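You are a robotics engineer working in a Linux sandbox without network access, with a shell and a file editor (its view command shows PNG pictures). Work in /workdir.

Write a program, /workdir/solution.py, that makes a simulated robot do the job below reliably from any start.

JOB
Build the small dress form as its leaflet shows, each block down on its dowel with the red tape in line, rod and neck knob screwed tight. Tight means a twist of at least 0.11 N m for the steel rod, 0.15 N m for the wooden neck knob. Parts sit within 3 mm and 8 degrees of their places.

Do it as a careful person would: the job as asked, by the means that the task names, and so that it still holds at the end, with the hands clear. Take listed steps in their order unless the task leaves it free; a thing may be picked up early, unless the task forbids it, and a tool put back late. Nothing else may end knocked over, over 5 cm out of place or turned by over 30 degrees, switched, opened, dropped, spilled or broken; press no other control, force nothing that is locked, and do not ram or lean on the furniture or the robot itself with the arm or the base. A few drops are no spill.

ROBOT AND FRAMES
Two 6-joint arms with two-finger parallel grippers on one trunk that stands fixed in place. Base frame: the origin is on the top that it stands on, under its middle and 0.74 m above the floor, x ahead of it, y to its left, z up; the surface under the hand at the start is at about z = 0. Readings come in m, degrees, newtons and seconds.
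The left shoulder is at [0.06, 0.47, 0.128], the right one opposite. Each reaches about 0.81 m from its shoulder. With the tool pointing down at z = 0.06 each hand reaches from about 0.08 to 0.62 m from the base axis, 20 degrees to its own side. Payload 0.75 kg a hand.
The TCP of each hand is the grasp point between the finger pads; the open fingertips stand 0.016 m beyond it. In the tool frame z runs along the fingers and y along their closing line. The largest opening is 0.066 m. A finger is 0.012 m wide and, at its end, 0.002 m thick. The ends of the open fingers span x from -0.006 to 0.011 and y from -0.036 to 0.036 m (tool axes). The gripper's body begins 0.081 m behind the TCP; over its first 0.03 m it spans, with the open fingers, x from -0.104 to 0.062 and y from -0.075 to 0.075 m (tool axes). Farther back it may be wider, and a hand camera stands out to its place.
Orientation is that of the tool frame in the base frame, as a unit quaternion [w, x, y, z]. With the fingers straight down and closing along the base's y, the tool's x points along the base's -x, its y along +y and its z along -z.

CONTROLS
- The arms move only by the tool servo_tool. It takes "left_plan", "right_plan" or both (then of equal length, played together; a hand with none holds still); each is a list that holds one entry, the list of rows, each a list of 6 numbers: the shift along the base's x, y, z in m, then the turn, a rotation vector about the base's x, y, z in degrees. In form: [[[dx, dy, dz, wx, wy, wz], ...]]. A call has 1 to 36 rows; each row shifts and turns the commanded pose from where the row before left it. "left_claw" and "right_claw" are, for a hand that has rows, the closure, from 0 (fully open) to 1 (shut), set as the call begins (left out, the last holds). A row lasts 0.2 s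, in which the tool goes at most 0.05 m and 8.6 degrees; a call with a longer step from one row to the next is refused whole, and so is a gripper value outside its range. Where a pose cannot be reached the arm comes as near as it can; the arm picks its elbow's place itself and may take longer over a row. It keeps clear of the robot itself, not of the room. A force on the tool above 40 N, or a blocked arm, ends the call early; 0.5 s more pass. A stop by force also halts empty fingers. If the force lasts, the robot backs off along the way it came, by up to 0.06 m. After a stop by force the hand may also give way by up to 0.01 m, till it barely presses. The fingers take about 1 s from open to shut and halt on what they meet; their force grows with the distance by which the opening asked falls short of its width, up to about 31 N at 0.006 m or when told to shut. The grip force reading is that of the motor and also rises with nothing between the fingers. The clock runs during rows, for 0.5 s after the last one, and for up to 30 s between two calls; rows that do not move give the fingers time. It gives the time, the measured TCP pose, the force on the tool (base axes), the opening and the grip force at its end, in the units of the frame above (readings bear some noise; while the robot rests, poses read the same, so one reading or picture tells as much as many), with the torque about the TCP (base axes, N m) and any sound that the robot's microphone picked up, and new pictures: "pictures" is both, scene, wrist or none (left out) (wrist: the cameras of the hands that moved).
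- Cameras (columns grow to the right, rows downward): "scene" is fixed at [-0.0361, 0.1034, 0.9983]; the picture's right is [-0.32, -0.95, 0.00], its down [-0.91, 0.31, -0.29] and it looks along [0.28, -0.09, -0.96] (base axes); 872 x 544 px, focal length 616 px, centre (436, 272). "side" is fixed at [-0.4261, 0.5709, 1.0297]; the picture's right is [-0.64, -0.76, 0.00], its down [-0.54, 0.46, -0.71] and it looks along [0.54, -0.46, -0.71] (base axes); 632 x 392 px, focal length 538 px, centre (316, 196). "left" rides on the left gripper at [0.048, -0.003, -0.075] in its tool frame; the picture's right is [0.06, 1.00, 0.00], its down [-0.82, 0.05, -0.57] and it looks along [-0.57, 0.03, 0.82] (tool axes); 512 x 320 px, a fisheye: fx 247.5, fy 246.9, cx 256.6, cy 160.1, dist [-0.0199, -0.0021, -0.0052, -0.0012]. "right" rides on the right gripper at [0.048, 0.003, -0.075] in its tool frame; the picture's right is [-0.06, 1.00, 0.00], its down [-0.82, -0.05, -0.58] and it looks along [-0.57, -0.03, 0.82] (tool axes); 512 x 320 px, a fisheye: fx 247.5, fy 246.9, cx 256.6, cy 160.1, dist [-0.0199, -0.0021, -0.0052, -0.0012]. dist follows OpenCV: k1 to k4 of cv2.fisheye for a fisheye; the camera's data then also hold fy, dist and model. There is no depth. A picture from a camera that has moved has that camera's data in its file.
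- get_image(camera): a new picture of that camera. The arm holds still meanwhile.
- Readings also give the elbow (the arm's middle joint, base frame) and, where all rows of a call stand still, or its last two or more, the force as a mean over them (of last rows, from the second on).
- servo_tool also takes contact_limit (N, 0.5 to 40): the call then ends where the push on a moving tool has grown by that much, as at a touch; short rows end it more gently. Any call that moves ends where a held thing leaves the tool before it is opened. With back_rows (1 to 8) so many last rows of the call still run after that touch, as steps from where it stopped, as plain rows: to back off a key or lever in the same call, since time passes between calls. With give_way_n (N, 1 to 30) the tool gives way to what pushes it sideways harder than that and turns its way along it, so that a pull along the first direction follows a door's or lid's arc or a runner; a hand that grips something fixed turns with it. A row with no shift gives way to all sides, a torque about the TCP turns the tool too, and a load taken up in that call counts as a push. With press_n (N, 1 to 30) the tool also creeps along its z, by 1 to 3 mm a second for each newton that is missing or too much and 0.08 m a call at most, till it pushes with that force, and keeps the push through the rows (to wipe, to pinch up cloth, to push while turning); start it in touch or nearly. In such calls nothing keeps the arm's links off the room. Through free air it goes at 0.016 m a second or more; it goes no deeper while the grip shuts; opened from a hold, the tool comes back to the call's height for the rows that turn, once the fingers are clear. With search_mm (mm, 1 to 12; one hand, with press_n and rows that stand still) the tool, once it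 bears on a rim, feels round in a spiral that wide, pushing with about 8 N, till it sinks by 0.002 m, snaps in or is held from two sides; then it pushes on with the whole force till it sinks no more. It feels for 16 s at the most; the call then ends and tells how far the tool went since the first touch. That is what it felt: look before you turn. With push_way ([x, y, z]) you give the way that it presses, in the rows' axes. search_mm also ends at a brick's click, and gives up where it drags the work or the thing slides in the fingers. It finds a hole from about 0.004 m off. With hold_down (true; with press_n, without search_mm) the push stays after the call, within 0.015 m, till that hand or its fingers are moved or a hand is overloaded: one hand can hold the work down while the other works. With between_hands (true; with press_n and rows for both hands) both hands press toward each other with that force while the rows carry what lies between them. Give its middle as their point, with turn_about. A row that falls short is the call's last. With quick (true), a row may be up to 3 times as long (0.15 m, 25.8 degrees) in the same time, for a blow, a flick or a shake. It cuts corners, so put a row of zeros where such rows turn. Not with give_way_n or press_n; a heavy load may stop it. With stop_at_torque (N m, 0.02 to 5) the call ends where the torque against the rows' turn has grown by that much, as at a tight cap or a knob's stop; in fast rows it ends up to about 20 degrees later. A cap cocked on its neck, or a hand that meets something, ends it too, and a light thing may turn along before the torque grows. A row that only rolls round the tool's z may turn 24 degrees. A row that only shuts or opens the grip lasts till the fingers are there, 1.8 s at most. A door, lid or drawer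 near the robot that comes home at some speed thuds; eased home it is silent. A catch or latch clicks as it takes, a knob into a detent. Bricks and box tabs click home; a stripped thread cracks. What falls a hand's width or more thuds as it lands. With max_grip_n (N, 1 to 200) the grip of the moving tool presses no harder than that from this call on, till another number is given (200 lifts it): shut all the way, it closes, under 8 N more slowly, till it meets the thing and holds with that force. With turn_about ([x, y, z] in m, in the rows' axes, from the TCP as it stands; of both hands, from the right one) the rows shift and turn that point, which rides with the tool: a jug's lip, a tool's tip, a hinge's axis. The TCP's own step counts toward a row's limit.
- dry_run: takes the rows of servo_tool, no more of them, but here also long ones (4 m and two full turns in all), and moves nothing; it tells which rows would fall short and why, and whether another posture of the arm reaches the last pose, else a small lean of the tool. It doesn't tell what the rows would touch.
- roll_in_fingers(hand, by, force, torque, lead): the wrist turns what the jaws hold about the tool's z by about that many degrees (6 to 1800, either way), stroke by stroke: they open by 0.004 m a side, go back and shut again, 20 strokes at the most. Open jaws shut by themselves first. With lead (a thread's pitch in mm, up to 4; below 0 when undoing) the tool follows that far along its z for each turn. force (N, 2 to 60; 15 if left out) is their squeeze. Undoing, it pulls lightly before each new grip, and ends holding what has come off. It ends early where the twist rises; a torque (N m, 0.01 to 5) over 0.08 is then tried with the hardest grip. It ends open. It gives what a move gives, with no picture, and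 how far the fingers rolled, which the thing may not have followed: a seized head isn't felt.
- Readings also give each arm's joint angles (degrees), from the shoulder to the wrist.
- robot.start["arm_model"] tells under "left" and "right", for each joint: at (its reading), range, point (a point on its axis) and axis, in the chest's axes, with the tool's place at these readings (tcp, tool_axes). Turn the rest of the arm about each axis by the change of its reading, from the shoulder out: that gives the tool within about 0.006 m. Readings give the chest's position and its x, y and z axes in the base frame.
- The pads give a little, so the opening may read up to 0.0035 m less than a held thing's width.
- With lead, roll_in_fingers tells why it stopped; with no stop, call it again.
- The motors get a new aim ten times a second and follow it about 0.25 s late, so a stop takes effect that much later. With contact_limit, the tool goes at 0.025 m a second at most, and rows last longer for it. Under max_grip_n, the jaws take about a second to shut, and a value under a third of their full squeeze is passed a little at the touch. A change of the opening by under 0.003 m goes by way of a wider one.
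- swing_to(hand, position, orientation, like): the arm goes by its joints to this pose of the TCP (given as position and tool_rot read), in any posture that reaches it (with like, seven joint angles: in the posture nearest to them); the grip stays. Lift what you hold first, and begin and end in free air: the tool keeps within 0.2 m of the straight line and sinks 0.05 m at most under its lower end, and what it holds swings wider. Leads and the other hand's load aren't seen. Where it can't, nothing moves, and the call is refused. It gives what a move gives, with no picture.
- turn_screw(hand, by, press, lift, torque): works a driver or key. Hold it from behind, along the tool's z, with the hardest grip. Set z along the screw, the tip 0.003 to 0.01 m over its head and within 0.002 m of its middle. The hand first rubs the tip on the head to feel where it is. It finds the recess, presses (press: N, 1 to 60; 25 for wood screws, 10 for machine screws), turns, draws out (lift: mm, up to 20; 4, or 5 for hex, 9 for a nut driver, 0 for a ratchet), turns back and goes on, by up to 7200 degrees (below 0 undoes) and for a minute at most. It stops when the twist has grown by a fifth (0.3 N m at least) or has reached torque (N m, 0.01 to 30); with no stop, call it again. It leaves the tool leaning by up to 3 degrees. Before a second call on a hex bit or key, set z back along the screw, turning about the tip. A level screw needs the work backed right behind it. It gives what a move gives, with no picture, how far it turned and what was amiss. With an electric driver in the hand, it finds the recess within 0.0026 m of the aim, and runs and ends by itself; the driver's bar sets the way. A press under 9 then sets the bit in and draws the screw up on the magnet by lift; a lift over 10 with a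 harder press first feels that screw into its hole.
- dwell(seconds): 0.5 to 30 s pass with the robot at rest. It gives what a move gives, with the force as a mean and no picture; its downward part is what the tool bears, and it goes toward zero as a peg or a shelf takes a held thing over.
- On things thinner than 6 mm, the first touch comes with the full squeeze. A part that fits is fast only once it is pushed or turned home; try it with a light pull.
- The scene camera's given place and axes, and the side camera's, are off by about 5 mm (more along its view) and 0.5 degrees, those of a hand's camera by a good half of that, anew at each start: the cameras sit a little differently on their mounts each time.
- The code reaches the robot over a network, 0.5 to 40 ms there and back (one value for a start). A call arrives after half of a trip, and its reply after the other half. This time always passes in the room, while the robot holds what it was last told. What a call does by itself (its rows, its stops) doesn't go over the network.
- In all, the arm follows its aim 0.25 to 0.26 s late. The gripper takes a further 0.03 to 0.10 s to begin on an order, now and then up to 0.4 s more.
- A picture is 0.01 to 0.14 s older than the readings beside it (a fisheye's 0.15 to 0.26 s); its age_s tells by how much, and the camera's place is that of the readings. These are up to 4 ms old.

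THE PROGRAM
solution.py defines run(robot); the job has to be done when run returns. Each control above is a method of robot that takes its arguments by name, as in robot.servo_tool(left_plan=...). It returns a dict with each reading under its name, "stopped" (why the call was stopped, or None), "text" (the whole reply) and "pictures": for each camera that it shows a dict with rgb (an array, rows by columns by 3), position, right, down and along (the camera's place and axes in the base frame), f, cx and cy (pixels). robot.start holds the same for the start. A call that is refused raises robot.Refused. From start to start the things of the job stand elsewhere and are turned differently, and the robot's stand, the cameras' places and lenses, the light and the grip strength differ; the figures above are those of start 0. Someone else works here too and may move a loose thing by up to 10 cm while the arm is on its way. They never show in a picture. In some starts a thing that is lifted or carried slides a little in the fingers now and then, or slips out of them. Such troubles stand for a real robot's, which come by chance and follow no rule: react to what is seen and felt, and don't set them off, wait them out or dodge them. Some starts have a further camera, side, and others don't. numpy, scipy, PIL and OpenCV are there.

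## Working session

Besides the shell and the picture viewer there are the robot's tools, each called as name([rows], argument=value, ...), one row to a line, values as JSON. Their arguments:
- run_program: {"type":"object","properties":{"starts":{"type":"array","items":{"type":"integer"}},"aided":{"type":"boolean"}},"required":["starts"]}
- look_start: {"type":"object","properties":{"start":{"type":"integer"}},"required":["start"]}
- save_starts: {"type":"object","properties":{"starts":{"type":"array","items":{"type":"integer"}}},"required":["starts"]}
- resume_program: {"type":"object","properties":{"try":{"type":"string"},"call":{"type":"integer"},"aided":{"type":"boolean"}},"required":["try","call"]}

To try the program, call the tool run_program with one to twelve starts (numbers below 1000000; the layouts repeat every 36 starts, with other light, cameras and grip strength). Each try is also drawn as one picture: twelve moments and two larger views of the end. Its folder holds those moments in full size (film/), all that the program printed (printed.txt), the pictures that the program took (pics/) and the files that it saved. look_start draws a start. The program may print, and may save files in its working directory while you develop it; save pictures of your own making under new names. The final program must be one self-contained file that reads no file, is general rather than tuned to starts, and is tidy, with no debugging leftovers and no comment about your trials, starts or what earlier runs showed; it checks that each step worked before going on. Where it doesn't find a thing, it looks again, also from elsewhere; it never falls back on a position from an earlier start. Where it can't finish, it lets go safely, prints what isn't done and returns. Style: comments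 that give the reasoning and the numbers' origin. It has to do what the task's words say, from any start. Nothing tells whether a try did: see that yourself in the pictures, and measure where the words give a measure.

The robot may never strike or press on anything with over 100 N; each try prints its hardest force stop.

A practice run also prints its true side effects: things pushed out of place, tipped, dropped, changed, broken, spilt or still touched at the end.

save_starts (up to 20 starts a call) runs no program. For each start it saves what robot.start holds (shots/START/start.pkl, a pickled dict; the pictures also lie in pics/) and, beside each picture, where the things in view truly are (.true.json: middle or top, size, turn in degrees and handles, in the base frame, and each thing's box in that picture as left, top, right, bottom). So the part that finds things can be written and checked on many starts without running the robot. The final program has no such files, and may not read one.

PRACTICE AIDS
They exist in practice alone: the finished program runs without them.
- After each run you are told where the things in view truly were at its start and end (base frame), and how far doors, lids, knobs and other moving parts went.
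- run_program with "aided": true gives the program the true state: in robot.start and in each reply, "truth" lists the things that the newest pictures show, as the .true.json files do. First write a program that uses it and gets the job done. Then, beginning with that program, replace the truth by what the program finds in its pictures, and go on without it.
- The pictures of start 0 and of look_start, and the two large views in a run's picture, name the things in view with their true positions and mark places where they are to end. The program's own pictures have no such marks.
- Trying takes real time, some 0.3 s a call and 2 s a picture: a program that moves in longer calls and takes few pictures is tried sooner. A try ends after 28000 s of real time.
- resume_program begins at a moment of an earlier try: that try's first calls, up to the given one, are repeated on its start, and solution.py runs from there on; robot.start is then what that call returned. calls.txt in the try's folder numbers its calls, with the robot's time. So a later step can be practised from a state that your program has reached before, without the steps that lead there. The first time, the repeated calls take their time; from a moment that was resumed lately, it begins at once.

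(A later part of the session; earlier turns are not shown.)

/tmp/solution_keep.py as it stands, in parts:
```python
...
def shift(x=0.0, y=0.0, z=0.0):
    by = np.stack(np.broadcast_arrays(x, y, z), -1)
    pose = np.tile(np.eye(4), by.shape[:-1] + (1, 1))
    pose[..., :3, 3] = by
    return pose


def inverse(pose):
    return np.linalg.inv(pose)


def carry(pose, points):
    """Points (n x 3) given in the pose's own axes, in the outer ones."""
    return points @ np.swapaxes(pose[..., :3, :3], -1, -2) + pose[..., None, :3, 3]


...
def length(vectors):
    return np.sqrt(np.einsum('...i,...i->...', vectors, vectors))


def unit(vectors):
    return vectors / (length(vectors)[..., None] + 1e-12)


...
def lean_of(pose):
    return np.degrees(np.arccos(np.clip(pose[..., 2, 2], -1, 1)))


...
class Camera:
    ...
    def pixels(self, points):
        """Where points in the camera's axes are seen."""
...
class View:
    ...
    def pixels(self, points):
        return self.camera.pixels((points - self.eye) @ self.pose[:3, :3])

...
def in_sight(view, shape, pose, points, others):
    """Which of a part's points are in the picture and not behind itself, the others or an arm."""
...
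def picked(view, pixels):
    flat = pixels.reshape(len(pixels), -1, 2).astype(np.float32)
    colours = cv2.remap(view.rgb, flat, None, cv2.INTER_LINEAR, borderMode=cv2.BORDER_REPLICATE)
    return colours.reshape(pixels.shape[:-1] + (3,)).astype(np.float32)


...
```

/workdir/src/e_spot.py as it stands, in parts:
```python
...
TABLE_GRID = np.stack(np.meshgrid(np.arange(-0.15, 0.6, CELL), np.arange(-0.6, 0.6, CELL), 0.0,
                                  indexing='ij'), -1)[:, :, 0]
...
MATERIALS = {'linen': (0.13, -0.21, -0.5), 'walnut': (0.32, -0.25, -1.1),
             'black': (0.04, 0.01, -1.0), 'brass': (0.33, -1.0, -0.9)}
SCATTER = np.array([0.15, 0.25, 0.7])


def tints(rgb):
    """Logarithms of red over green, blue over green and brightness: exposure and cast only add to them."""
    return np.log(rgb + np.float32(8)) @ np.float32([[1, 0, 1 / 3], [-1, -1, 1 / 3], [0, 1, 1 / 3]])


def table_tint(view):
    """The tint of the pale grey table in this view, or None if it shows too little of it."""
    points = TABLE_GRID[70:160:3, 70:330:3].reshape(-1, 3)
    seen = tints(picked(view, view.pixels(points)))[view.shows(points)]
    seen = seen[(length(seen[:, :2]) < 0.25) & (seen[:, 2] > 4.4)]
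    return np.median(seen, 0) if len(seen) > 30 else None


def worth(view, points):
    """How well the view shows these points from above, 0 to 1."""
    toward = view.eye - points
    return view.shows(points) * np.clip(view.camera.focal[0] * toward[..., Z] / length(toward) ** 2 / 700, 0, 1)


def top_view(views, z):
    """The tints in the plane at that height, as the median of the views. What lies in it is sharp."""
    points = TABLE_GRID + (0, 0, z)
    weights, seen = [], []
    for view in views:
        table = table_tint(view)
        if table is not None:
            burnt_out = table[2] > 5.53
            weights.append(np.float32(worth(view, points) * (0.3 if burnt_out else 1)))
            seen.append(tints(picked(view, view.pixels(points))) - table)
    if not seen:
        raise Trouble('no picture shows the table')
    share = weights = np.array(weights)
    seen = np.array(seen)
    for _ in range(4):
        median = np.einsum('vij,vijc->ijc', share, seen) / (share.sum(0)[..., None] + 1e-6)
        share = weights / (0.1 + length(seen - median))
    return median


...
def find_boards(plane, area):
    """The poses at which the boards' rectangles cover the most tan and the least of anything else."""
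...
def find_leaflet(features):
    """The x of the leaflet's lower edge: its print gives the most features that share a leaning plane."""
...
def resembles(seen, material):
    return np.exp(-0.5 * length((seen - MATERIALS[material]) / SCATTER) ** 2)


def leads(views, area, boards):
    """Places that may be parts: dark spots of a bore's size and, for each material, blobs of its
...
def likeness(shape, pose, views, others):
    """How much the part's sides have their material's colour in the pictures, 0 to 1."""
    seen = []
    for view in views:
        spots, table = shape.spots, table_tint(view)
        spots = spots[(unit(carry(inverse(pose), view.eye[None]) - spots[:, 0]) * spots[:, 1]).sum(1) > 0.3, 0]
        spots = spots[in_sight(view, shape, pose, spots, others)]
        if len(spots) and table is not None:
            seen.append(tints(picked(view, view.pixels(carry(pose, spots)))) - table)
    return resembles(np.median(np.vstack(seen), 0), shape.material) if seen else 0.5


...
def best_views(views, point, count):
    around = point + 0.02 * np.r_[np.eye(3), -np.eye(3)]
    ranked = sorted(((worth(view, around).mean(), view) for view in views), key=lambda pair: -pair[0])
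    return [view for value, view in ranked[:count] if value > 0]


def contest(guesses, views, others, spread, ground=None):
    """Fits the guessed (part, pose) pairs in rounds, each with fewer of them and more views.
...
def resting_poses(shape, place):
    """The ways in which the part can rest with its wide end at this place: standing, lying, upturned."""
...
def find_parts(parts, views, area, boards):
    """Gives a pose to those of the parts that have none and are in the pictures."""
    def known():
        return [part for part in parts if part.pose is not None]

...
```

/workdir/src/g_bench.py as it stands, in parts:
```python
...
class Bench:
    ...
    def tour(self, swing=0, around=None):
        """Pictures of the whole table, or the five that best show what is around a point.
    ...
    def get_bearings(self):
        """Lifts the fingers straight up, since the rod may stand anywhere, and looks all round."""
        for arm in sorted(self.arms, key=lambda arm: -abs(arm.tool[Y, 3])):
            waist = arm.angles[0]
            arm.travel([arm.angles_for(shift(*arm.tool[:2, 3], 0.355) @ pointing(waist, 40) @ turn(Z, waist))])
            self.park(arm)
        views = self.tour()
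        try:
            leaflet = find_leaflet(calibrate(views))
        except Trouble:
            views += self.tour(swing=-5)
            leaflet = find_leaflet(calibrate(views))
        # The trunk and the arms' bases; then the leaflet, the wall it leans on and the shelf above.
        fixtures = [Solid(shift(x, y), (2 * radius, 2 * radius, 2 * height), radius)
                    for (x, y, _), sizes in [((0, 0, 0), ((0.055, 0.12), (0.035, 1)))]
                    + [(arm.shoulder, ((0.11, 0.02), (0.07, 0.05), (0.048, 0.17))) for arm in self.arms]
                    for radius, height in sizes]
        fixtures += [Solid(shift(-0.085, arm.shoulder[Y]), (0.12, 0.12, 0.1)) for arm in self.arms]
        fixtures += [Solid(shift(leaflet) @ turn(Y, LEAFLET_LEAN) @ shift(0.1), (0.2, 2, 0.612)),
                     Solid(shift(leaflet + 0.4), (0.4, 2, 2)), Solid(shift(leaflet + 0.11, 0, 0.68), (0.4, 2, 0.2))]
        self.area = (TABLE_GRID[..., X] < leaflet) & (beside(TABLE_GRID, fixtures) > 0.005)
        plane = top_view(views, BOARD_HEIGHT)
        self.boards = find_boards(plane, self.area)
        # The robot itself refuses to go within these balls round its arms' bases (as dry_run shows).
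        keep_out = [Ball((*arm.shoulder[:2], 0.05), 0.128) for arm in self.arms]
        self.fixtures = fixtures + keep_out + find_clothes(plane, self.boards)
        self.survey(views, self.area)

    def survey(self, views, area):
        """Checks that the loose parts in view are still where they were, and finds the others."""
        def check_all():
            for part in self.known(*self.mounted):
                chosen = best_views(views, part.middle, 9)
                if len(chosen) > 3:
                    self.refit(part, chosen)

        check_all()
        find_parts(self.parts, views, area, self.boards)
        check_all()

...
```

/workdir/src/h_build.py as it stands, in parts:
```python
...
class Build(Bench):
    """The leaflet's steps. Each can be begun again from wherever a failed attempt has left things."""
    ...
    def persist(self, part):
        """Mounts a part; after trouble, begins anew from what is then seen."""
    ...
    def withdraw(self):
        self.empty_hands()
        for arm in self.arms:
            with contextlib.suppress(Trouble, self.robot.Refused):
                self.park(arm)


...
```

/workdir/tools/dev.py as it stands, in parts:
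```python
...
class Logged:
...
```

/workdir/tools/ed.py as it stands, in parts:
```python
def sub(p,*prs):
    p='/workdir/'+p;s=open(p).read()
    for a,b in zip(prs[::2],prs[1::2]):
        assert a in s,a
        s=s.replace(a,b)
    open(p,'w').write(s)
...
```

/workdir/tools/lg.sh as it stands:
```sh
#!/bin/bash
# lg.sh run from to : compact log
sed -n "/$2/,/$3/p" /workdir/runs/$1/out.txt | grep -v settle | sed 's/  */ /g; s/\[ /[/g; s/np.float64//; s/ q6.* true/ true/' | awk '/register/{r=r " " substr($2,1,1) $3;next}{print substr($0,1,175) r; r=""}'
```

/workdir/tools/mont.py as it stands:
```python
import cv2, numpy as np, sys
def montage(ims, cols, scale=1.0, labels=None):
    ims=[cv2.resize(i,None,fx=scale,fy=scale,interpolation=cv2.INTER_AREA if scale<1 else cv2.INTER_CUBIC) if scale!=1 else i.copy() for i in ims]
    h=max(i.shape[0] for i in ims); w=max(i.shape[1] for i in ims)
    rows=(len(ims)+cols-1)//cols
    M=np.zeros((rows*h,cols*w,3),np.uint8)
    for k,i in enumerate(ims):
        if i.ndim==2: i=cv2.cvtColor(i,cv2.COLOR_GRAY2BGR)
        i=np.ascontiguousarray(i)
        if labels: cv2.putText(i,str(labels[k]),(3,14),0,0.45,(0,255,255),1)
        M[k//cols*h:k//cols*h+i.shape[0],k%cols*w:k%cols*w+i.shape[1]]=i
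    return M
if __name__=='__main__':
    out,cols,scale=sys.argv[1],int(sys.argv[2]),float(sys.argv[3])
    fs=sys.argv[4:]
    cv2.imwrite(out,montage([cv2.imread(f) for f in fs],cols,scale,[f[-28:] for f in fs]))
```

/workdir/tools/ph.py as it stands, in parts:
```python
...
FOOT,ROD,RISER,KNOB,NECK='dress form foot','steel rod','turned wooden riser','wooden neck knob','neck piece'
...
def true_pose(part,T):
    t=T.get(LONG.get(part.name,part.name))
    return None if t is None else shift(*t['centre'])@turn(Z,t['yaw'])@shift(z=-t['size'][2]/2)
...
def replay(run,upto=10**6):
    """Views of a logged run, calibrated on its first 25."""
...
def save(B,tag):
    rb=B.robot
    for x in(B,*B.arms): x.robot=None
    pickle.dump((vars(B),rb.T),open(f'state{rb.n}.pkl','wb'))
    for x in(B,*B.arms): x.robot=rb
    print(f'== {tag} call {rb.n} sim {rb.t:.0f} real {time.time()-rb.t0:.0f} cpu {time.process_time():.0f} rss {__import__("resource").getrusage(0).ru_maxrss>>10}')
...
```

resume_program(try="024_start84", call=129, aided=true)

```text
start 84: the program ran to its end; ended at 260 s after 0 calls; force stops 0; side effects: none; picture: runs/026_start84/film.png
truly, at the start (base frame, m): dress form foot middle [0.249, -0.033, 0.017], turned -91.0 degrees; turned wooden riser middle [0.283, 0.107, 0.016], turned -19.0 degrees; hip block middle [0.326, 0.195, 0.035], turned -84.0 degrees; high hip block middle [0.191, 0.329, 0.032], turned -98.0 degrees; waist block middle [0.086, 0.228, 0.028], turned -7.0 degrees; bust block middle [0.323, 0.317, 0.039], turned -94.0 degrees; shoulder block middle [0.213, 0.2, 0.031], turned 38.0 degrees; neck piece middle [0.117, -0.142, 0.009], turned 31.0 degrees; steel rod middle [0.325, -0.251, 0.149], turned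 88.0 degrees; wooden neck knob middle [0.225, -0.328, 0.015], turned -29.0 degrees; dress form leaflet middle [0.475, 0.005, 0.133], turned -90.0 degrees; green t-shirt middle [0.483, 0.354, 0.029], its own corners (two of the hem, then the upper outer ends) [[0.503, 0.402, 0.002], [0.497, 0.336, 0.001], [0.503, 0.268, 0.001], [0.445, 0.419, 0.001]], the middle of its top edge [0.468, 0.299, 0.022], 20% lying open; stem board middle [0.257, -0.199, 0.012], turned -92.0 degrees; block board middle [0.24, 0.255, 0.006], turned -90.0 degrees; orange t-shirt middle [0.493, -0.344, 0.029], its own corners (two of the hem, then the upper outer ends) [[0.473, -0.392, 0.002], [0.479, -0.326, 0.001], [0.473, -0.258, 0.001], [0.531, -0.409, 0.001]], the middle of its top edge [0.508, -0.289, 0.022], 20% lying open; purple shorts middle [0.315, 0.634, 0.022], its own corners (two of the hem, then the upper outer ends) [[0.292, 0.578, 0.002], [0.297, 0.687, 0.001], [0.32, 0.681, 0.015], [0.342, 0.673, 0.001]], the middle of its top edge [0.299, 0.72, 0.024], 29% lying open
truly, at the end (base frame, m): dress form foot middle [0.176, 0.056, 0.017], turned -93.0 degrees; turned wooden riser middle [0.283, 0.107, 0.016], turned -19.0 degrees; hip block middle [0.326, 0.195, 0.035], turned -84.0 degrees; high hip block middle [0.191, 0.329, 0.032], turned -98.0 degrees; waist block middle [0.086, 0.228, 0.028], turned -7.0 degrees; bust block middle [0.323, 0.317, 0.039], turned -94.0 degrees; shoulder block middle [0.213, 0.2, 0.031], turned 38.0 degrees; neck piece middle [0.117, -0.142, 0.009], turned 31.0 degrees; steel rod middle [0.033, -0.084, 0.009], turned 87.0 degrees; wooden neck knob middle [0.225, -0.328, 0.015], turned -29.0 degrees; orange t-shirt middle [0.493, -0.344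, 0.029], its own corners (two of the hem, then the upper outer ends) [[0.473, -0.392, 0.002], [0.479, -0.326, 0.001], [0.473, -0.258, 0.001], [0.531, -0.409, 0.001]], the middle of its top edge [0.508, -0.289, 0.022], 20% lying open; green t-shirt middle [0.483, 0.354, 0.029], its own corners (two of the hem, then the upper outer ends) [[0.503, 0.402, 0.002], [0.497, 0.336, 0.001], [0.503, 0.268, 0.001], [0.445, 0.419, 0.001]], the middle of its top edge [0.468, 0.299, 0.022], 20% lying open; purple shorts middle [0.315, 0.634, 0.022], its own corners (two of the hem, then the upper outer ends) [[0.292, 0.578, 0.002], [0.297, 0.687, 0.001], [0.32, 0.681, 0.015], [0.342, 0.673, 0.001]], the middle of its top edge [0.299, 0.72, 0.024], 29% lying open
```

```bash
cd /workdir; tail -8 runs/026_start84/out.txt; cat src/b_camera.py | sed -n 1,80p; ls shots | tr '\n' ' '
```

```text
    ~~~~~~~~~~~~~~~~^^^^^^^
  File "/workdir/src/g_bench.py", line 24, in __init__
    left, right = self.arms = Arm(robot, 'left'), Arm(robot, 'right')
                              ~~~^^^^^^^^^^^^^^^
  File "/workdir/src/c_arm.py", line 81, in __init__
    self.camera = Camera(hand, robot.start['pictures'][hand], self)
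                               ~~~~~~~~~~~~~~~~~~~~~~~^^^^^^
KeyError: 'left'
# ----------------------------------------------------------------------------------- cameras

class Camera:
    """A lens, where it is mounted and, for a hand's camera, the arm that carries it."""

    def __init__(self, name, picture, arm=None):
        self.name, self.arm = name, arm
        self.focal = np.array([picture['f'], picture.get('fy', picture['f'])])
        self.centre = np.array([picture['cx'], picture['cy']]) - 0.5  # to pixel indices
        self.fisheye = picture.get('dist')
        self.size = np.array(picture['rgb'].shape[1::-1])
        pose = shift(*picture['position'])
        axes = np.array([picture['right'], picture['down'], picture['along']]).T
        pose[:3, :3] = Rotation.from_matrix(axes).as_matrix()
        self.given_mount = inverse(arm.tool_at(arm.motors)) @ pose if arm else pose
        self.mount_error = np.zeros(6)

    @property
    def mount(self):
        return nudge(self.given_mount, self.mount_error)

    def _stretch(self, angle):
        k, a2 = self.fisheye, angle * angle
        return 1 + a2 * (k[0] + a2 * (k[1] + a2 * (k[2] + a2 * k[3])))

    def pixels(self, points):
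        """Where points in the camera's axes are seen."""
        if self.fisheye is None:
            scale = 1 / np.maximum(points[..., Z], 1e-3)
        else:
            aside = length(points[..., :2]) + 1e-12
            angle = np.arctan2(aside, points[..., Z])
            scale = angle * self._stretch(np.minimum(angle, 1.3)) / aside
        return points[..., :2] * scale[..., None] * self.focal + self.centre

    def rays(self, pixels):
        """Unit rays in the camera's axes."""
        flat = (pixels - self.centre) / self.focal
        ahead = np.ones(flat.shape[:-1])
        if self.fisheye is not None:
            angle = seen = length(flat) + 1e-12
            for _ in range(8):
                angle = seen / self._stretch(np.minimum(angle, 1.3))
            ahead = seen / np.tan(angle)
        return unit(np.concatenate([flat, ahead[..., None]], -1))


class View:
    """One picture, the motor angles at its moment and the balls that stand for the arms in it."""

    def __init__(self, camera, rgb, screens):
        self.camera, self.rgb, self.screens = camera, rgb, screens
        self.motors = camera.arm.motors if camera.arm else None
        self.jitter = np.zeros(6)  # what the motors' counting steps leave of this pose's error
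        self.corners = None
        self.place()

    def place(self):
        """Works the camera's pose out from the calibration as it stands."""
        arm = self.camera.arm
        carrier = arm.tool_at(self.motors + arm.offsets) if arm else np.eye(4)
        self.pose = nudge(carrier @ self.camera.mount, self.jitter)
        self.eye, self.clear_to = self.pose[:3, 3], None

    def pixels(self, points):
        return self.camera.pixels((points - self.eye) @ self.pose[:3, :3])

    def shows(self, points):
        """Which points are in the picture and not behind an arm."""
        if self.clear_to is None:
            columns, rows = (np.arange(1, size, 3) for size in self.camera.size)
            rays = self.camera.rays(np.stack(np.meshgrid(columns, rows), -1))
            clear_to = np.where(rays[..., Z] > 0.55, 9.0, 0)  # a fisheye's corners are black
            for middle, radius in zip((self.screens[:, :3] - self.eye) @ self.pose[:3, :3], self.screens[:, 3]):
                rim = np.sqrt(max(middle @ middle - (radius + 0.002) ** 2, 0))
                if rim > 0.02:  # nearer than that is only the camera's own housing
                    clear_to[(rays @ middle > rim) & (clear_to > rim)] = rim
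            self.clear_to = np.pad(clear_to, 1)
        cell = np.clip(self.pixels(points) / 3 + 1, 0, np.array(self.clear_to.shape[::-1]) - 1).astype(int)
        return length(points - self.eye) + 0.002 < self.clear_to[cell[..., 1], cell[..., 0]]
0 1 10 11 12 13 14 15 16 17 18 19 2 20 21 22 23 24 25 26 27 28 29 3 30 31 32 33 34 35 4 5 6 7 8 9 
```

```bash
cd /workdir; cat > solution.py <<'EOF'
import os; os.environ['OMP_NUM_THREADS']=os.environ['OPENBLAS_NUM_THREADS']='1'
import sys; sys.path.insert(0,'/workdir/tools')
import ph
def run(robot):
    try:
        pics={c:robot.get_image(camera=c)['pictures'][c] for c in('left','right','scene')}
        robot.start['pictures']=pics
        B=ph.Build(ph.Logged(robot,1500));B.get_bearings();ph.save(B,'bearings')
        for p in B.parts: print(p.name,None if p.pose is None else (p.middle*1e3,ph.lean_of(p.pose),B.versus(p,p.pose)))
        B.persist(B.rod);ph.save(B,'rod');B.withdraw()
    except Exception:
        import traceback;traceback.print_exc(file=sys.stdout)
EOF
cp solution.py tools/resume_rod.py
```

```text
(no output)
```

resume_program(try="024_start84", call=129, aided=true)

```text
start 84: the program ran to its end; ended at 711 s after 235 calls; force stops 0; side effects: none; picture: runs/027_start84/film.png
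truly, at the start (base frame, m): dress form foot middle [0.249, -0.033, 0.017], turned -91.0 degrees; turned wooden riser middle [0.283, 0.107, 0.016], turned -19.0 degrees; hip block middle [0.326, 0.195, 0.035], turned -84.0 degrees; high hip block middle [0.191, 0.329, 0.032], turned -98.0 degrees; waist block middle [0.086, 0.228, 0.028], turned -7.0 degrees; bust block middle [0.323, 0.317, 0.039], turned -94.0 degrees; shoulder block middle [0.213, 0.2, 0.031], turned 38.0 degrees; neck piece middle [0.117, -0.142, 0.009], turned 31.0 degrees; steel rod middle [0.325, -0.251, 0.149], turned 88.0 degrees; wooden neck knob middle [0.225, -0.328, 0.015], turned -29.0 degrees; dress form leaflet middle [0.475, 0.005, 0.133], turned -90.0 degrees; green t-shirt middle [0.483, 0.354, 0.029], its own corners (two of the hem, then the upper outer ends) [[0.503, 0.402, 0.002], [0.497, 0.336, 0.001], [0.503, 0.268, 0.001], [0.445, 0.419, 0.001]], the middle of its top edge [0.468, 0.299, 0.022], 20% lying open; stem board middle [0.257, -0.199, 0.012], turned -92.0 degrees; block board middle [0.24, 0.255, 0.006], turned -90.0 degrees; orange t-shirt middle [0.493, -0.344, 0.029], its own corners (two of the hem, then the upper outer ends) [[0.473, -0.392, 0.002], [0.479, -0.326, 0.001], [0.473, -0.258, 0.001], [0.531, -0.409, 0.001]], the middle of its top edge [0.508, -0.289, 0.022], 20% lying open; purple shorts middle [0.315, 0.634, 0.022], its own corners (two of the hem, then the upper outer ends) [[0.292, 0.578, 0.002], [0.297, 0.687, 0.001], [0.32, 0.681, 0.015], [0.342, 0.673, 0.001]], the middle of its top edge [0.299, 0.72, 0.024], 29% lying open
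truly, at the end (base frame, m): dress form foot middle [0.176, 0.056, 0.017], turned -93.0 degrees; turned wooden riser middle [0.283, 0.107, 0.016], turned -19.0 degrees; hip block middle [0.326, 0.195, 0.035], turned -84.0 degrees; high hip block middle [0.191, 0.329, 0.032], turned -98.0 degrees; waist block middle [0.086, 0.228, 0.028], turned -7.0 degrees; bust block middle [0.323, 0.317, 0.039], turned -94.0 degrees; shoulder block middle [0.213, 0.2, 0.031], turned 38.0 degrees; neck piece middle [0.117, -0.142, 0.009], turned 31.0 degrees; steel rod middle [0.033, -0.084, 0.009], turned 87.0 degrees; wooden neck knob middle [0.225, -0.328, 0.015], turned -29.0 degrees; green t-shirt middle [0.483, 0.354, 0.029], its own corners (two of the hem, then the upper outer ends) [[0.503, 0.402, 0.002], [0.497, 0.336, 0.001], [0.503, 0.268, 0.001], [0.445, 0.419, 0.001]], the middle of its top edge [0.468, 0.299, 0.022], 20% lying open; orange t-shirt middle [0.493, -0.344, 0.029], its own corners (two of the hem, then the upper outer ends) [[0.473, -0.392, 0.002], [0.479, -0.326, 0.001], [0.473, -0.258, 0.001], [0.531, -0.409, 0.001]], the middle of its top edge [0.508, -0.289, 0.022], 20% lying open; purple shorts middle [0.315, 0.634, 0.022], its own corners (two of the hem, then the upper outer ends) [[0.292, 0.578, 0.002], [0.297, 0.687, 0.001], [0.32, 0.681, 0.015], [0.342, 0.673, 0.001]], the middle of its top edge [0.299, 0.72, 0.024], 29% lying open; block board middle [0.24, 0.255, 0.006], turned -90.0 degrees
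```

```bash
cd /workdir; bash tools/lg.sh 027_start84 . zzzz | head -120
```

```text
 refit riser 0.51 [-0.5 -0. -0.1 -0.2 1.2 -0. ]
 refit hip block 0.51 [0.1 0. -0.1 0.1 -0.2 0. ]
 refit high hip block 0.56 [-0.4 0.4 0.1 0.8 1. -0.2]
 refit waist block 0.53 [0.1 0.1 0.2 0.1 -0.3 0.1]
 refit shoulder block 0.55 [-0.6 0.4 -0.1 1.2 1.6 -0.5]
 refit neck piece 0.58 [-0.3 0.1 0. 0.6 1.3 0. ]
 refit neck knob 0.49 [0.9 1. -0.6 9.3 -8.3 -0.7]
== bearings call 80 sim 400 real 176 cpu 42 rss 245
foot (array([183.1, 58.4, 19. ]), (1.3586035709980968), 'vs truth [-0.1 -0.4 -0. ] yaw 0 tilt 1/0')
rod None
riser (array([289.9, 109.7, 17.9]), (0.0), 'vs truth [-0.3 -0.2 -0. ] yaw 0 tilt 0/0')
hip block (array([330.9, 197.1, 34.5]), (0.0), 'vs truth [-2.3 -0.8 1.6] yaw 0 tilt 0/0')
high hip block (array([195.7, 330.3, 29.7]), (1.2074182697257333e-06), 'vs truth [-2.6 -1.5 -0.3] yaw 1 tilt 0/0')
waist block (array([94. , 228.8, 25.2]), (11.86291549634986), 'vs truth [-0.1 -2.1 -0.9] yaw 1 tilt 12/11')
bust block None
shoulder block (array([219.1, 202.5, 33. ]), (8.537736462515939e-07), 'vs truth [-1.2 -0.3 0. ] yaw 1 tilt 0/0')
neck piece (array([125. , -138.5, 11.9]), (0.0), 'vs truth [0.7 0.6 0.9] yaw -0 tilt 0/0')
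neck knob (array([232.8, -323.7, 17.8]), (0.0), 'vs truth [0.5 1.4 0.8] yaw 0 tilt 0/0')
 refit riser 0.54 [0.2 0.3 -0.6 0. 0. 0. ]
 refit hip block 0.51 [0.6 0.6 -0.8 -0. -0. 1. ]
 refit high hip block 0.53 [-0.2 -0.1 -0.2 0. -0. 0.3]
 refit waist block 0.51 [0.4 0.2 -0.3 0. -0.2 -0.1]
 refit shoulder block 0.55 [0.1 0.2 -0.1 -0. -0. 1.1]
 refit neck piece 0.55 [-0.2 -0. -0.1 -0. 0. -0. ]
 refit neck knob 0.48 [0. -0. -0.3 0. 0. -0. ]
 refit riser 0.55 [-0. -0. -0. -0. -0. -0.]
 refit hip block 0.51 [-0. 0. 0. -0. 0. 0.1]
 refit high hip block 0.53 [0. 0. -0. -0. 0. -0.]
 refit waist block 0.51 [-0. 0. 0. -0. -0. 0.]
 refit bust block 0.53 [-1.4 0.9 -0.2 1.3 2.1 0.3]
 refit shoulder block 0.55 [-0. 0. -0. -0. 0. 0.]
 refit neck piece 0.55 [-0.1 -0.1 0.1 -0. 0. -0. ]
 refit neck knob 0.48 [-0. -0. -0. 0. -0. -0.]
 refit riser 0.55 [-0.1 0. 0.3 -0. -0. -0. ]
 refit hip block 0.5 [-0.4 -0. 0.6 0. 0. -1.3]
 refit high hip block 0.55 [0. -0.1 -0.1 -0. 0. -0.2]
 refit waist block 0.5 [-0.2 -0.2 -0.2 0.1 0.4 -0.3]
 refit bust block 0.52 [-0.2 -0.1 0.1 0. 0. 0.1]
 refit shoulder block 0.55 [-0.2 -0.1 0.2 -0. -0. -0.5]
 refit neck piece 0.58 [0.3 0.1 -0.4 0. -0. 0. ]
 refit neck knob 0.53 [0.1 -0. -0.2 -0. 0. 0. ]
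 refit riser 0.55 [0. 0. 0. 0. 0. 0.]
 refit hip block 0.5 [-0. -0. 0.1 0. 0. -0.1]
 refit high hip block 0.55 [0. -0. -0. -0. -0. -0.]
 refit waist block 0.5 [-0. -0. -0. -0. 0. -0.1]
 refit bust block 0.52 [-0. -0. 0. -0. 0. 0.]
 refit shoulder block 0.55 [0. -0. -0. 0. -0. -0.]
 refit neck piece 0.58 [0. -0. -0. -0. -0. -0.]
 refit neck knob 0.53 [-0. 0. -0. -0. -0. 0.]
Traceback (most recent call last):
 File "solution.py", line 10, in run
 B.persist(B.rod);ph.save(B,'rod');B.withdraw()
 ~~~~~~~~~^^^^^^^
 File "/workdir/src/h_build.py", line 485, in persist
 self.find(part)
 ~~~~~~~~~^^^^^^
 File "/workdir/src/g_bench.py", line 114, in find
 raise Hopeless(f'the {part.name} is nowhere to be seen')
ph.Hopeless: the rod is nowhere to be seen
```

```bash
cd /workdir/tools; cat > t_rod.py <<'EOF'
import os; os.environ['OMP_NUM_THREADS']=os.environ['OPENBLAS_NUM_THREADS']='1'
from ph import *
np.set_printoptions(precision=2)
B,V=replay('027_start84',90);V=V[:25];T=V[-1].truth
lx=find_leaflet(B.points)
area=(TABLE_GRID[...,0]<lx+.0)&(length(TABLE_GRID)>.06)&(np.hypot(TABLE_GRID[...,0]-.06,abs(TABLE_GRID[...,1])-.47)>.115)
pl=top_view(V,.012);bo=find_boards(pl,area)
bores,blobs=leads(V,area,bo)
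print(T[ROD]);print((np.array(blobs['brass'])*1e3).round())
rod=B.parts[1]
place=min(blobs['brass'],key=lambda p:length(p-(-.085,-.075,0)));print(place)
W=best_views(V,place,9)
res=contest([(rod,p) for p in resting_poses(rod.shape,place)],W,[],.005,bo+[TABLE])
for s,_,p in res: print(round(s,2),p[:3,3]*1e3,p[:3,2],likeness(rod.shape,p,W,[]))
pose=res[0][2]
ims=[]
for v in W:
    im=v.rgb[...,::-1].copy()
    sh=rod.shape
    toward = carry(inverse(pose), v.eye[None]) - sh.edges[:, 0]
    facing = (sh.edges[:, 2:] @ toward[..., None])[..., 0] > 0
    e = sh.edges[np.where(sh.drawn, facing.any(1), facing[:, 0] != facing[:, 1])]
    ok=in_sight(v, sh, pose, e[:, 0], [])
    for x in v.pixels(carry(pose,e[ok,0])): cv2.circle(im,tuple(np.int32(x*16).tolist()),6,(255,0,255),-1,cv2.LINE_AA,4)
    print(v.camera.name,round(fit(sh,pose,[v],[1e-4]*6,[],1)[1],2),round(fit(sh,pose,[v],[.002]*3+[2]*3,[],3)[1],2))
    ims.append(cv2.resize(im,(512,320)))
ims+=[0*ims[0]]*(9-len(ims))
cv2.imwrite('/tmp/r.png',np.vstack([np.hstack(ims[i:i+3]) for i in(0,3,6)]))
EOF
python3 t_rod.py
```

```text
{'name': 'steel rod', 'centre': [0.033, -0.084, 0.009], 'size': [0.026, 0.026, 0.274], 'yaw': 87.0, 'tilt': 92, 'foot_top_z': [-0.011, 0.029]}
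[[-81. -54.   0.]]
[-0.08 -0.05  0.  ]
0.29 [-90.25 -51.8   15.07] [ 0.98 -0.21 -0.03] 0.06614226974317276
0.29 [-90.21 -51.64  15.38] [ 0.98 -0.21 -0.04] 0.06408459787965447
0.07 [-66.62 -56.1   16.04] [-1.    0.01 -0.05] 0.10870115371499625
0.04 [-89.88 -51.15  16.03] [ 0.89 -0.44 -0.07] 0.07787420612351212
scene 0.43 0.53
right 0.54 0.56
right 0.5 0.57
left 0.37 0.44
left 0.35 0.36
right 0.42 0.46
left 0.33 0.45
left 0.15 0.16
```

View /tmp/r.png

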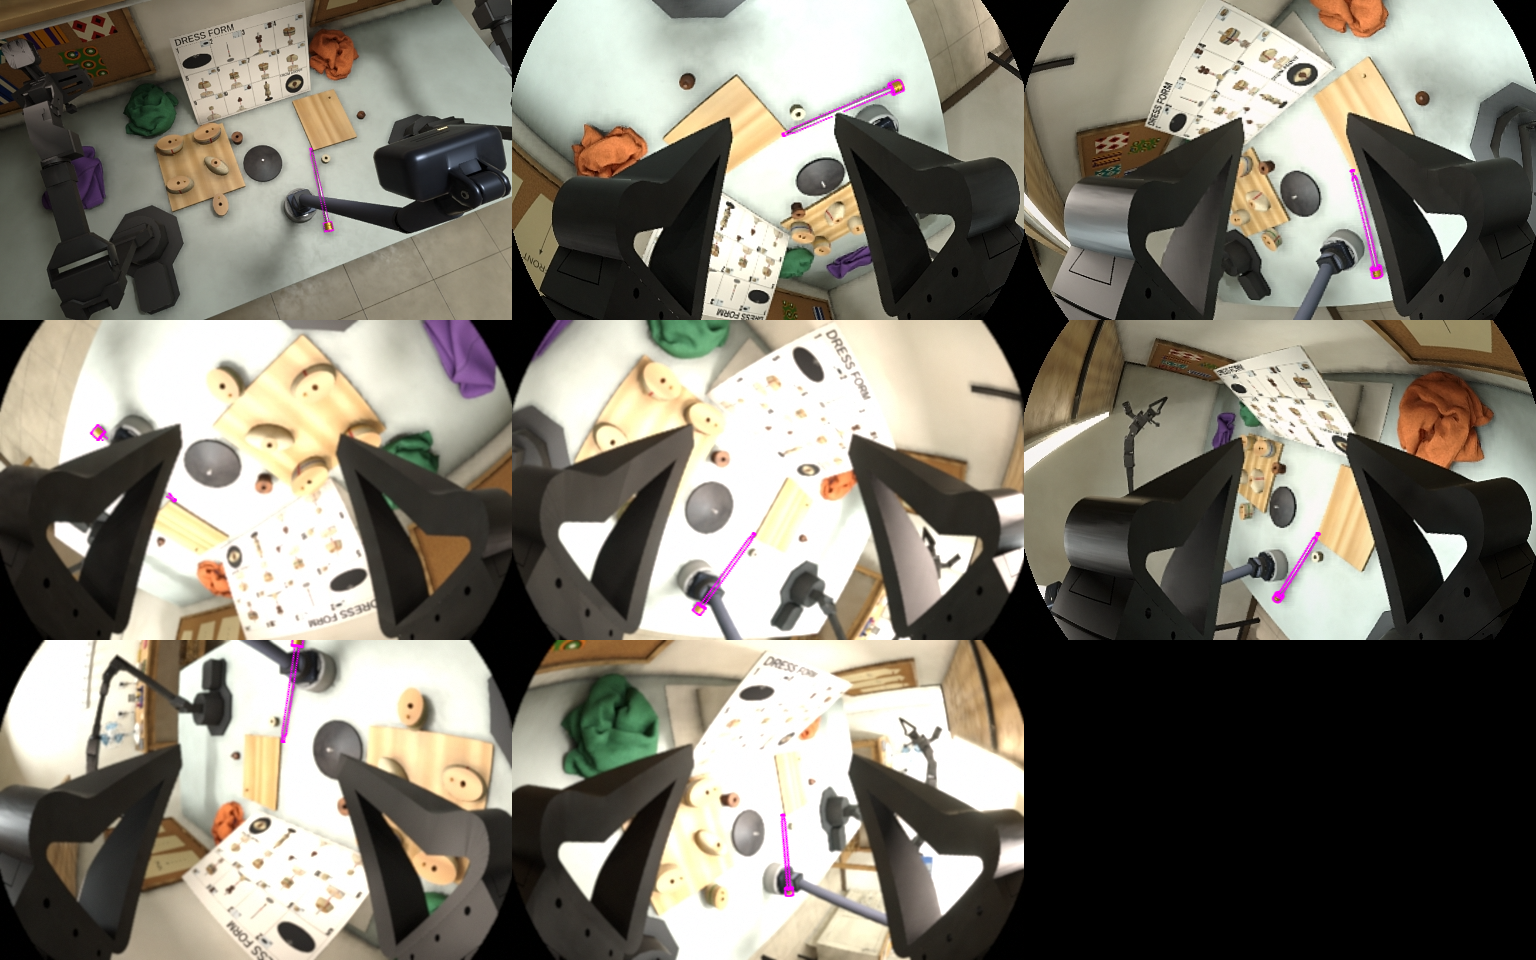

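```bash
cd /workdir/tools; cat >> t_rod.py <<'EOF'
def per_view(shape,pose,views):
    for view in views:
        spots, table = shape.spots, table_tint(view)
        spots = spots[(unit(carry(inverse(pose), view.eye[None]) - spots[:, 0]) * spots[:, 1]).sum(1) > 0.3, 0]
        spots = spots[in_sight(view, shape, pose, spots, [])]
        if len(spots) and table is not None:
            t=np.median(tints(picked(view, view.pixels(carry(pose, spots)))) - table,0)
            print('  ',view.camera.name,len(spots),t,table[2].round(2),resembles(t,shape.material).round(2))
per_view(rod.shape,pose,W)
for n in('023_start38','023_start64','023_start71'):
    B,V=replay(n,90);V=V[:25];T=V[-1].truth;p=true_pose(rod,T);W=best_views(V,p[:3,3],9)
    p,s=fit(rod.shape,p,W,[.005]*3+[2]*3);print(n,s);per_view(rod.shape,p,W)
EOF
python3 t_rod.py | tail -42
```

```text
right 0.54 0.56
right 0.5 0.57
left 0.37 0.44
left 0.35 0.36
right 0.42 0.46
left 0.33 0.45
left 0.15 0.16
   scene 40 [ 0.2  -0.79 -0.82] 5.27 0.48
   right 56 [ 0.16 -0.74 -0.85] 5.5 0.3
   right 52 [ 0.2  -0.79 -0.82] 5.4 0.48
   left 40 [ 0.1  -0.31 -0.4 ] 5.54 0.01
   left 35 [ 0.1  -0.39 -0.26] 5.57 0.01
   right 56 [ 0.17 -0.59 -0.9 ] 5.46 0.14
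   left 23 [ 0.14 -0.54 -0.94] 5.56 0.09
   left 56 [ 0.07 -0.16 -0.77] 5.57 0.0
023_start38 0.6449618846952239
   scene 41 [ 0.45 -1.12 -1.03] 5.32 0.65
   right 46 [ 0.39 -1.04 -0.95] 5.31 0.91
   right 46 [ 0.3  -0.77 -0.85] 5.51 0.64
   left 52 [ 0.36 -0.92 -0.87] 5.38 0.93
   right 22 [ 0.24 -0.78 -0.36] 5.38 0.42
   left 46 [ 0.43 -0.97 -0.9 ] 5.18 0.81
   left 52 [ 0.35 -0.75 -0.85] 5.39 0.59
   left 52 [ 0.32 -0.6  -0.74] 5.46 0.28
023_start64 0.6788411237735881
   scene 46 [ 0.47 -1.25 -1.13] 5.3 0.37
   right 16 [ 0.21 -0.8  -0.29] 5.44 0.37
   right 46 [ 0.3  -0.8  -0.84] 5.53 0.71
   left 51 [ 0.38 -0.9  -1.02] 5.44 0.87
   right 16 [ 0.22 -0.7   0.  ] 5.09 0.16
   left 54 [ 0.38 -0.92 -0.89] 5.42 0.9
   left 52 [ 0.31 -0.79 -0.89] 5.55 0.69
   right 7 [ 0.18 -0.5  -0.19] 5.41 0.05
023_start71 0.6273782411426347
   right 26 [ 0.26 -0.76 -0.49] 5.47 0.47
   right 46 [ 0.38 -0.95 -0.66] 5.25 0.86
   scene 46 [ 0.41 -1.17 -1.15] 5.35 0.65
   right 41 [ 0.34 -1.   -0.89] 5.44 1.0
   left 52 [ 0.37 -1.06 -1.09] 5.49 0.91
   left 51 [ 0.4  -1.   -1.01] 5.31 0.88
   right 6 [ 0.   -0.26 -0.09] 5.57 0.0
   left 51 [ 0.35 -0.9  -1.01] 5.42 0.9
```

```bash
cd /workdir/tools; cat > t_bust.py <<'EOF'
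import os; os.environ['OMP_NUM_THREADS']=os.environ['OPENBLAS_NUM_THREADS']='1'
from ph import *
np.set_printoptions(precision=2)
B,V=replay('027_start84',90);V=V[:25];T=V[-1].truth
lx=find_leaflet(B.points)
area=(TABLE_GRID[...,0]<lx+.0)&(length(TABLE_GRID)>.06)&(np.hypot(TABLE_GRID[...,0]-.06,abs(TABLE_GRID[...,1])-.47)>.115)&~((TABLE_GRID[...,0]<0)&(abs(abs(TABLE_GRID[...,1])-.47)<.065))
pl=top_view(V,.012);bo=find_boards(pl,area)
bores,blobs=leads(V,area,bo)
print((np.array(bores)*1e3).round().astype(int).tolist());print((np.array(blobs['linen'])*1e3).round().astype(int).tolist())
b=B.parts[6];p=shift(.005,.002,0)@true_pose(b,T);W=best_views(V,p[:3,3],9);print(p[:3,3],fit(b.shape,p,W,[.003]*3+[3]*3)[1],[v.camera.name for v in W])
ims=[np.uint8(np.clip(200+100*top_view(V,z)[...,2],0,255))[::-1,::-1] for z in(.012,.044,.06)]
cv2.imwrite('/tmp/r.png',cv2.resize(np.hstack(ims),None,fx=1.3,fy=1.3))
EOF
python3 t_bust.py
```

```text
[[-60, -600, 20], [291, 108, 36], [-150, -237, 52], [-87, -537, 44], [-144, -540, 28], [-63, -573, 52], [123, -138, 20], [219, 204, 52], [330, 198, 52], [90, 228, 44], [-48, -288, 36], [333, 318, 60]]
[[102, 237, 0], [324, 180, 12], [342, 393, 0], [216, 42, 0], [192, 384, 0], [306, 126, 0], [279, 129, 0], [99, -600, 0], [195, 192, 12], [-81, 597, 0], [105, 597, 0], [-63, -57, 0], [-36, 597, 0], [183, 312, 12]]
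[0.33 0.32 0.01] 0.5380289017635189 ['left', 'left', 'scene', 'left', 'right', 'right', 'left', 'right', 'right']
```

View /tmp/r.png

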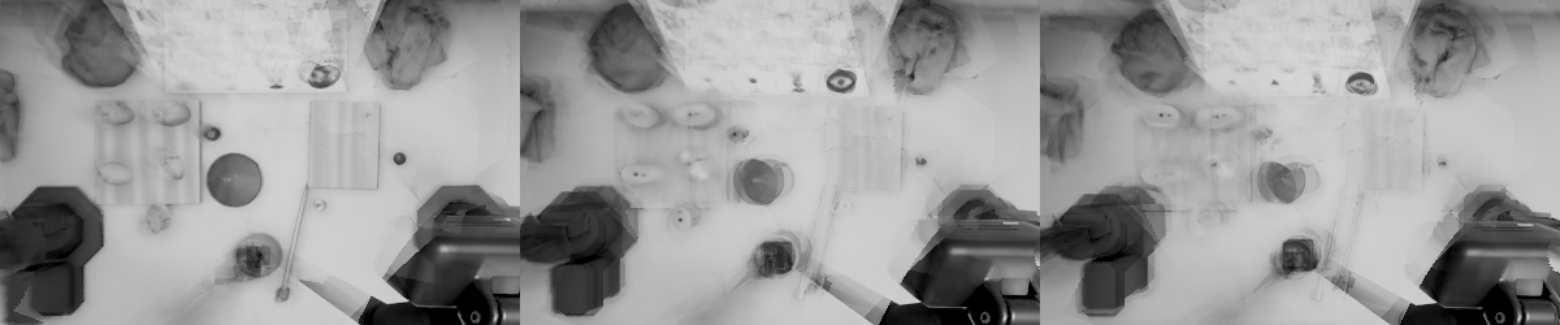

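```bash
cd /workdir/tools; python3 - <<'EOF'
from ed import *
sub('src/e_spot.py',"'brass': (0.33, -1.0, -0.9)}","'brass': (0.27, -0.85, -0.9)}",
'''SCATTER = np.array([0.15, 0.25, 0.7])
''','''SCATTER = np.array([0.15, 0.25, 0.7])
BURNT_OUT = 5.53  # a table this bright (244 of 255) means that the picture's colours are washed out
''',
'''            burnt_out = table[2] > 5.53
            weights.append(np.float32(worth(view, points) * (0.3 if burnt_out else 1)))
''','''            weights.append(np.float32(worth(view, points) * (0.3 if table[2] > BURNT_OUT else 1)))
''',
'''    seen = []
    for view in views:
        spots, table''','''    sound, washed_out = [], []
    for view in views:
        spots, table''',
'''            seen.append(tints(picked(view, view.pixels(carry(pose, spots)))) - table)
    return resembles(np.median(np.vstack(seen), 0), shape.material) if seen else 0.5
''','''            seen = tints(picked(view, view.pixels(carry(pose, spots)))) - table
            (washed_out if table[2] > BURNT_OUT else sound).append(seen)
    seen = sound or washed_out
    return resembles(np.median(np.vstack(seen), 0), shape.material) if seen else 0.5
''')
sub('src/g_bench.py','''        find_parts(self.parts, views, area, self.boards)
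''','''        # Few pictures overlap behind the shoulders; false leads from there must not crowd out true ones.
        ahead = TABLE_GRID[..., X] > 0.01
        for strip in (area & ahead, area & ~ahead):
            if strip.any() and self.known() != self.parts:
                find_parts(self.parts, views, strip, self.boards)
''','''        self.survey(views, self.area)

''','''        self.survey(views, self.area)
        if self.known() != self.parts:  # a part that is not known could be knocked over
            self.survey(self.tour(swing=5), self.area)

''')
sub('tools/t_det.py','area=(TABLE_GRID[...,0]<lx+.0)','area=(TABLE_GRID[...,0]>.01)&(TABLE_GRID[...,0]<lx+.0)')
EOF
ls -d ../runs/015* ../runs/022* ../runs/023* | xargs -n1 basename > /tmp/list; (python3 t_det.py $(sed -n '1~2p' /tmp/list) > /tmp/d1.txt 2>&1 &  python3 t_det.py 027_start84 $(sed -n '2~2p' /tmp/list) > /tmp/d2.txt 2>&1; wait); cat /tmp/d1.txt /tmp/d2.txt
```

```text
== 015_start26 11 s [-4.4 -1.  -2.6] rod MISSING
== 015_start29 16 s [ 7.8  2.1 -0.2] rod 0.39 [3,-9,-3] y-0 t1/0
== 015_start4 12 s [-4.   0.3 -1.3] 
== 015_start6 17 s [ 0.6 -1.7  0. ] 
== 022_start36 26 s [-0.5  3.  -0.3] 
== 022_start39 10 s [-4.4 -2.   0.3] 
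== 022_start45 9 s [-0.  -0.1 -0.2] 
== 022_start47 10 s [-0.4 -1.4 -0.4] bust b 0.61 [8,-4,-1] y-1 t3/0
== 023_start38 10 s [-5.7  0.2 -0.9] 
== 023_start42 11 s [ 0.5 -1.9 -0.4] 
== 023_start55 10 s [-2.8  1.   0.1] 
== 023_start62 10 s [-4.4 -0.7 -2.4] 
== 023_start65 16 s [7.7 2.2 0.1] 
== 023_start67 10 s [ 6.2 -2.   0. ] 
== 027_start84 19 s [7.1 2.9 2.1] rod MISSING
== 015_start28 12 s [ 1.   0.3 -2.4] 
== 015_start35 10 s [ 2.5  0.4 -1.2] 
== 015_start5 10 s [ 0.2  1.1 -1.1] 
== 015_start8 12 s [-8.6  0.9 -0.2] 
== 022_start37 16 s [-3.6 -1.  -2. ] 
== 022_start44 15 s [-9.1  0.7 -0. ] 
== 022_start46 10 s [-0.6 -3.4 -3.1] 
== 022_start50 16 s [ 0.4  1.1 -1.6] 
== 023_start41 16 s [-0.2  0.4 -0.5] 
== 023_start53 25 s [ 2.7 -0.6 -3.2] riser 0.48 [1,-2,-1] y0 t1/0
== 023_start57 9 s [-3.7  2.4 -0.2] 
== 023_start64 13 s [ 1.2  0.2 -2.1] neck k 0.41 [-3,-5,0] y-0 t20/32
== 023_start66 9 s [-1.3  2.7  1. ] rod 0.47 [6,-5,1] y-0 t3/0
== 023_start71 10 s [ 2.6  0.4 -2. ] 
```

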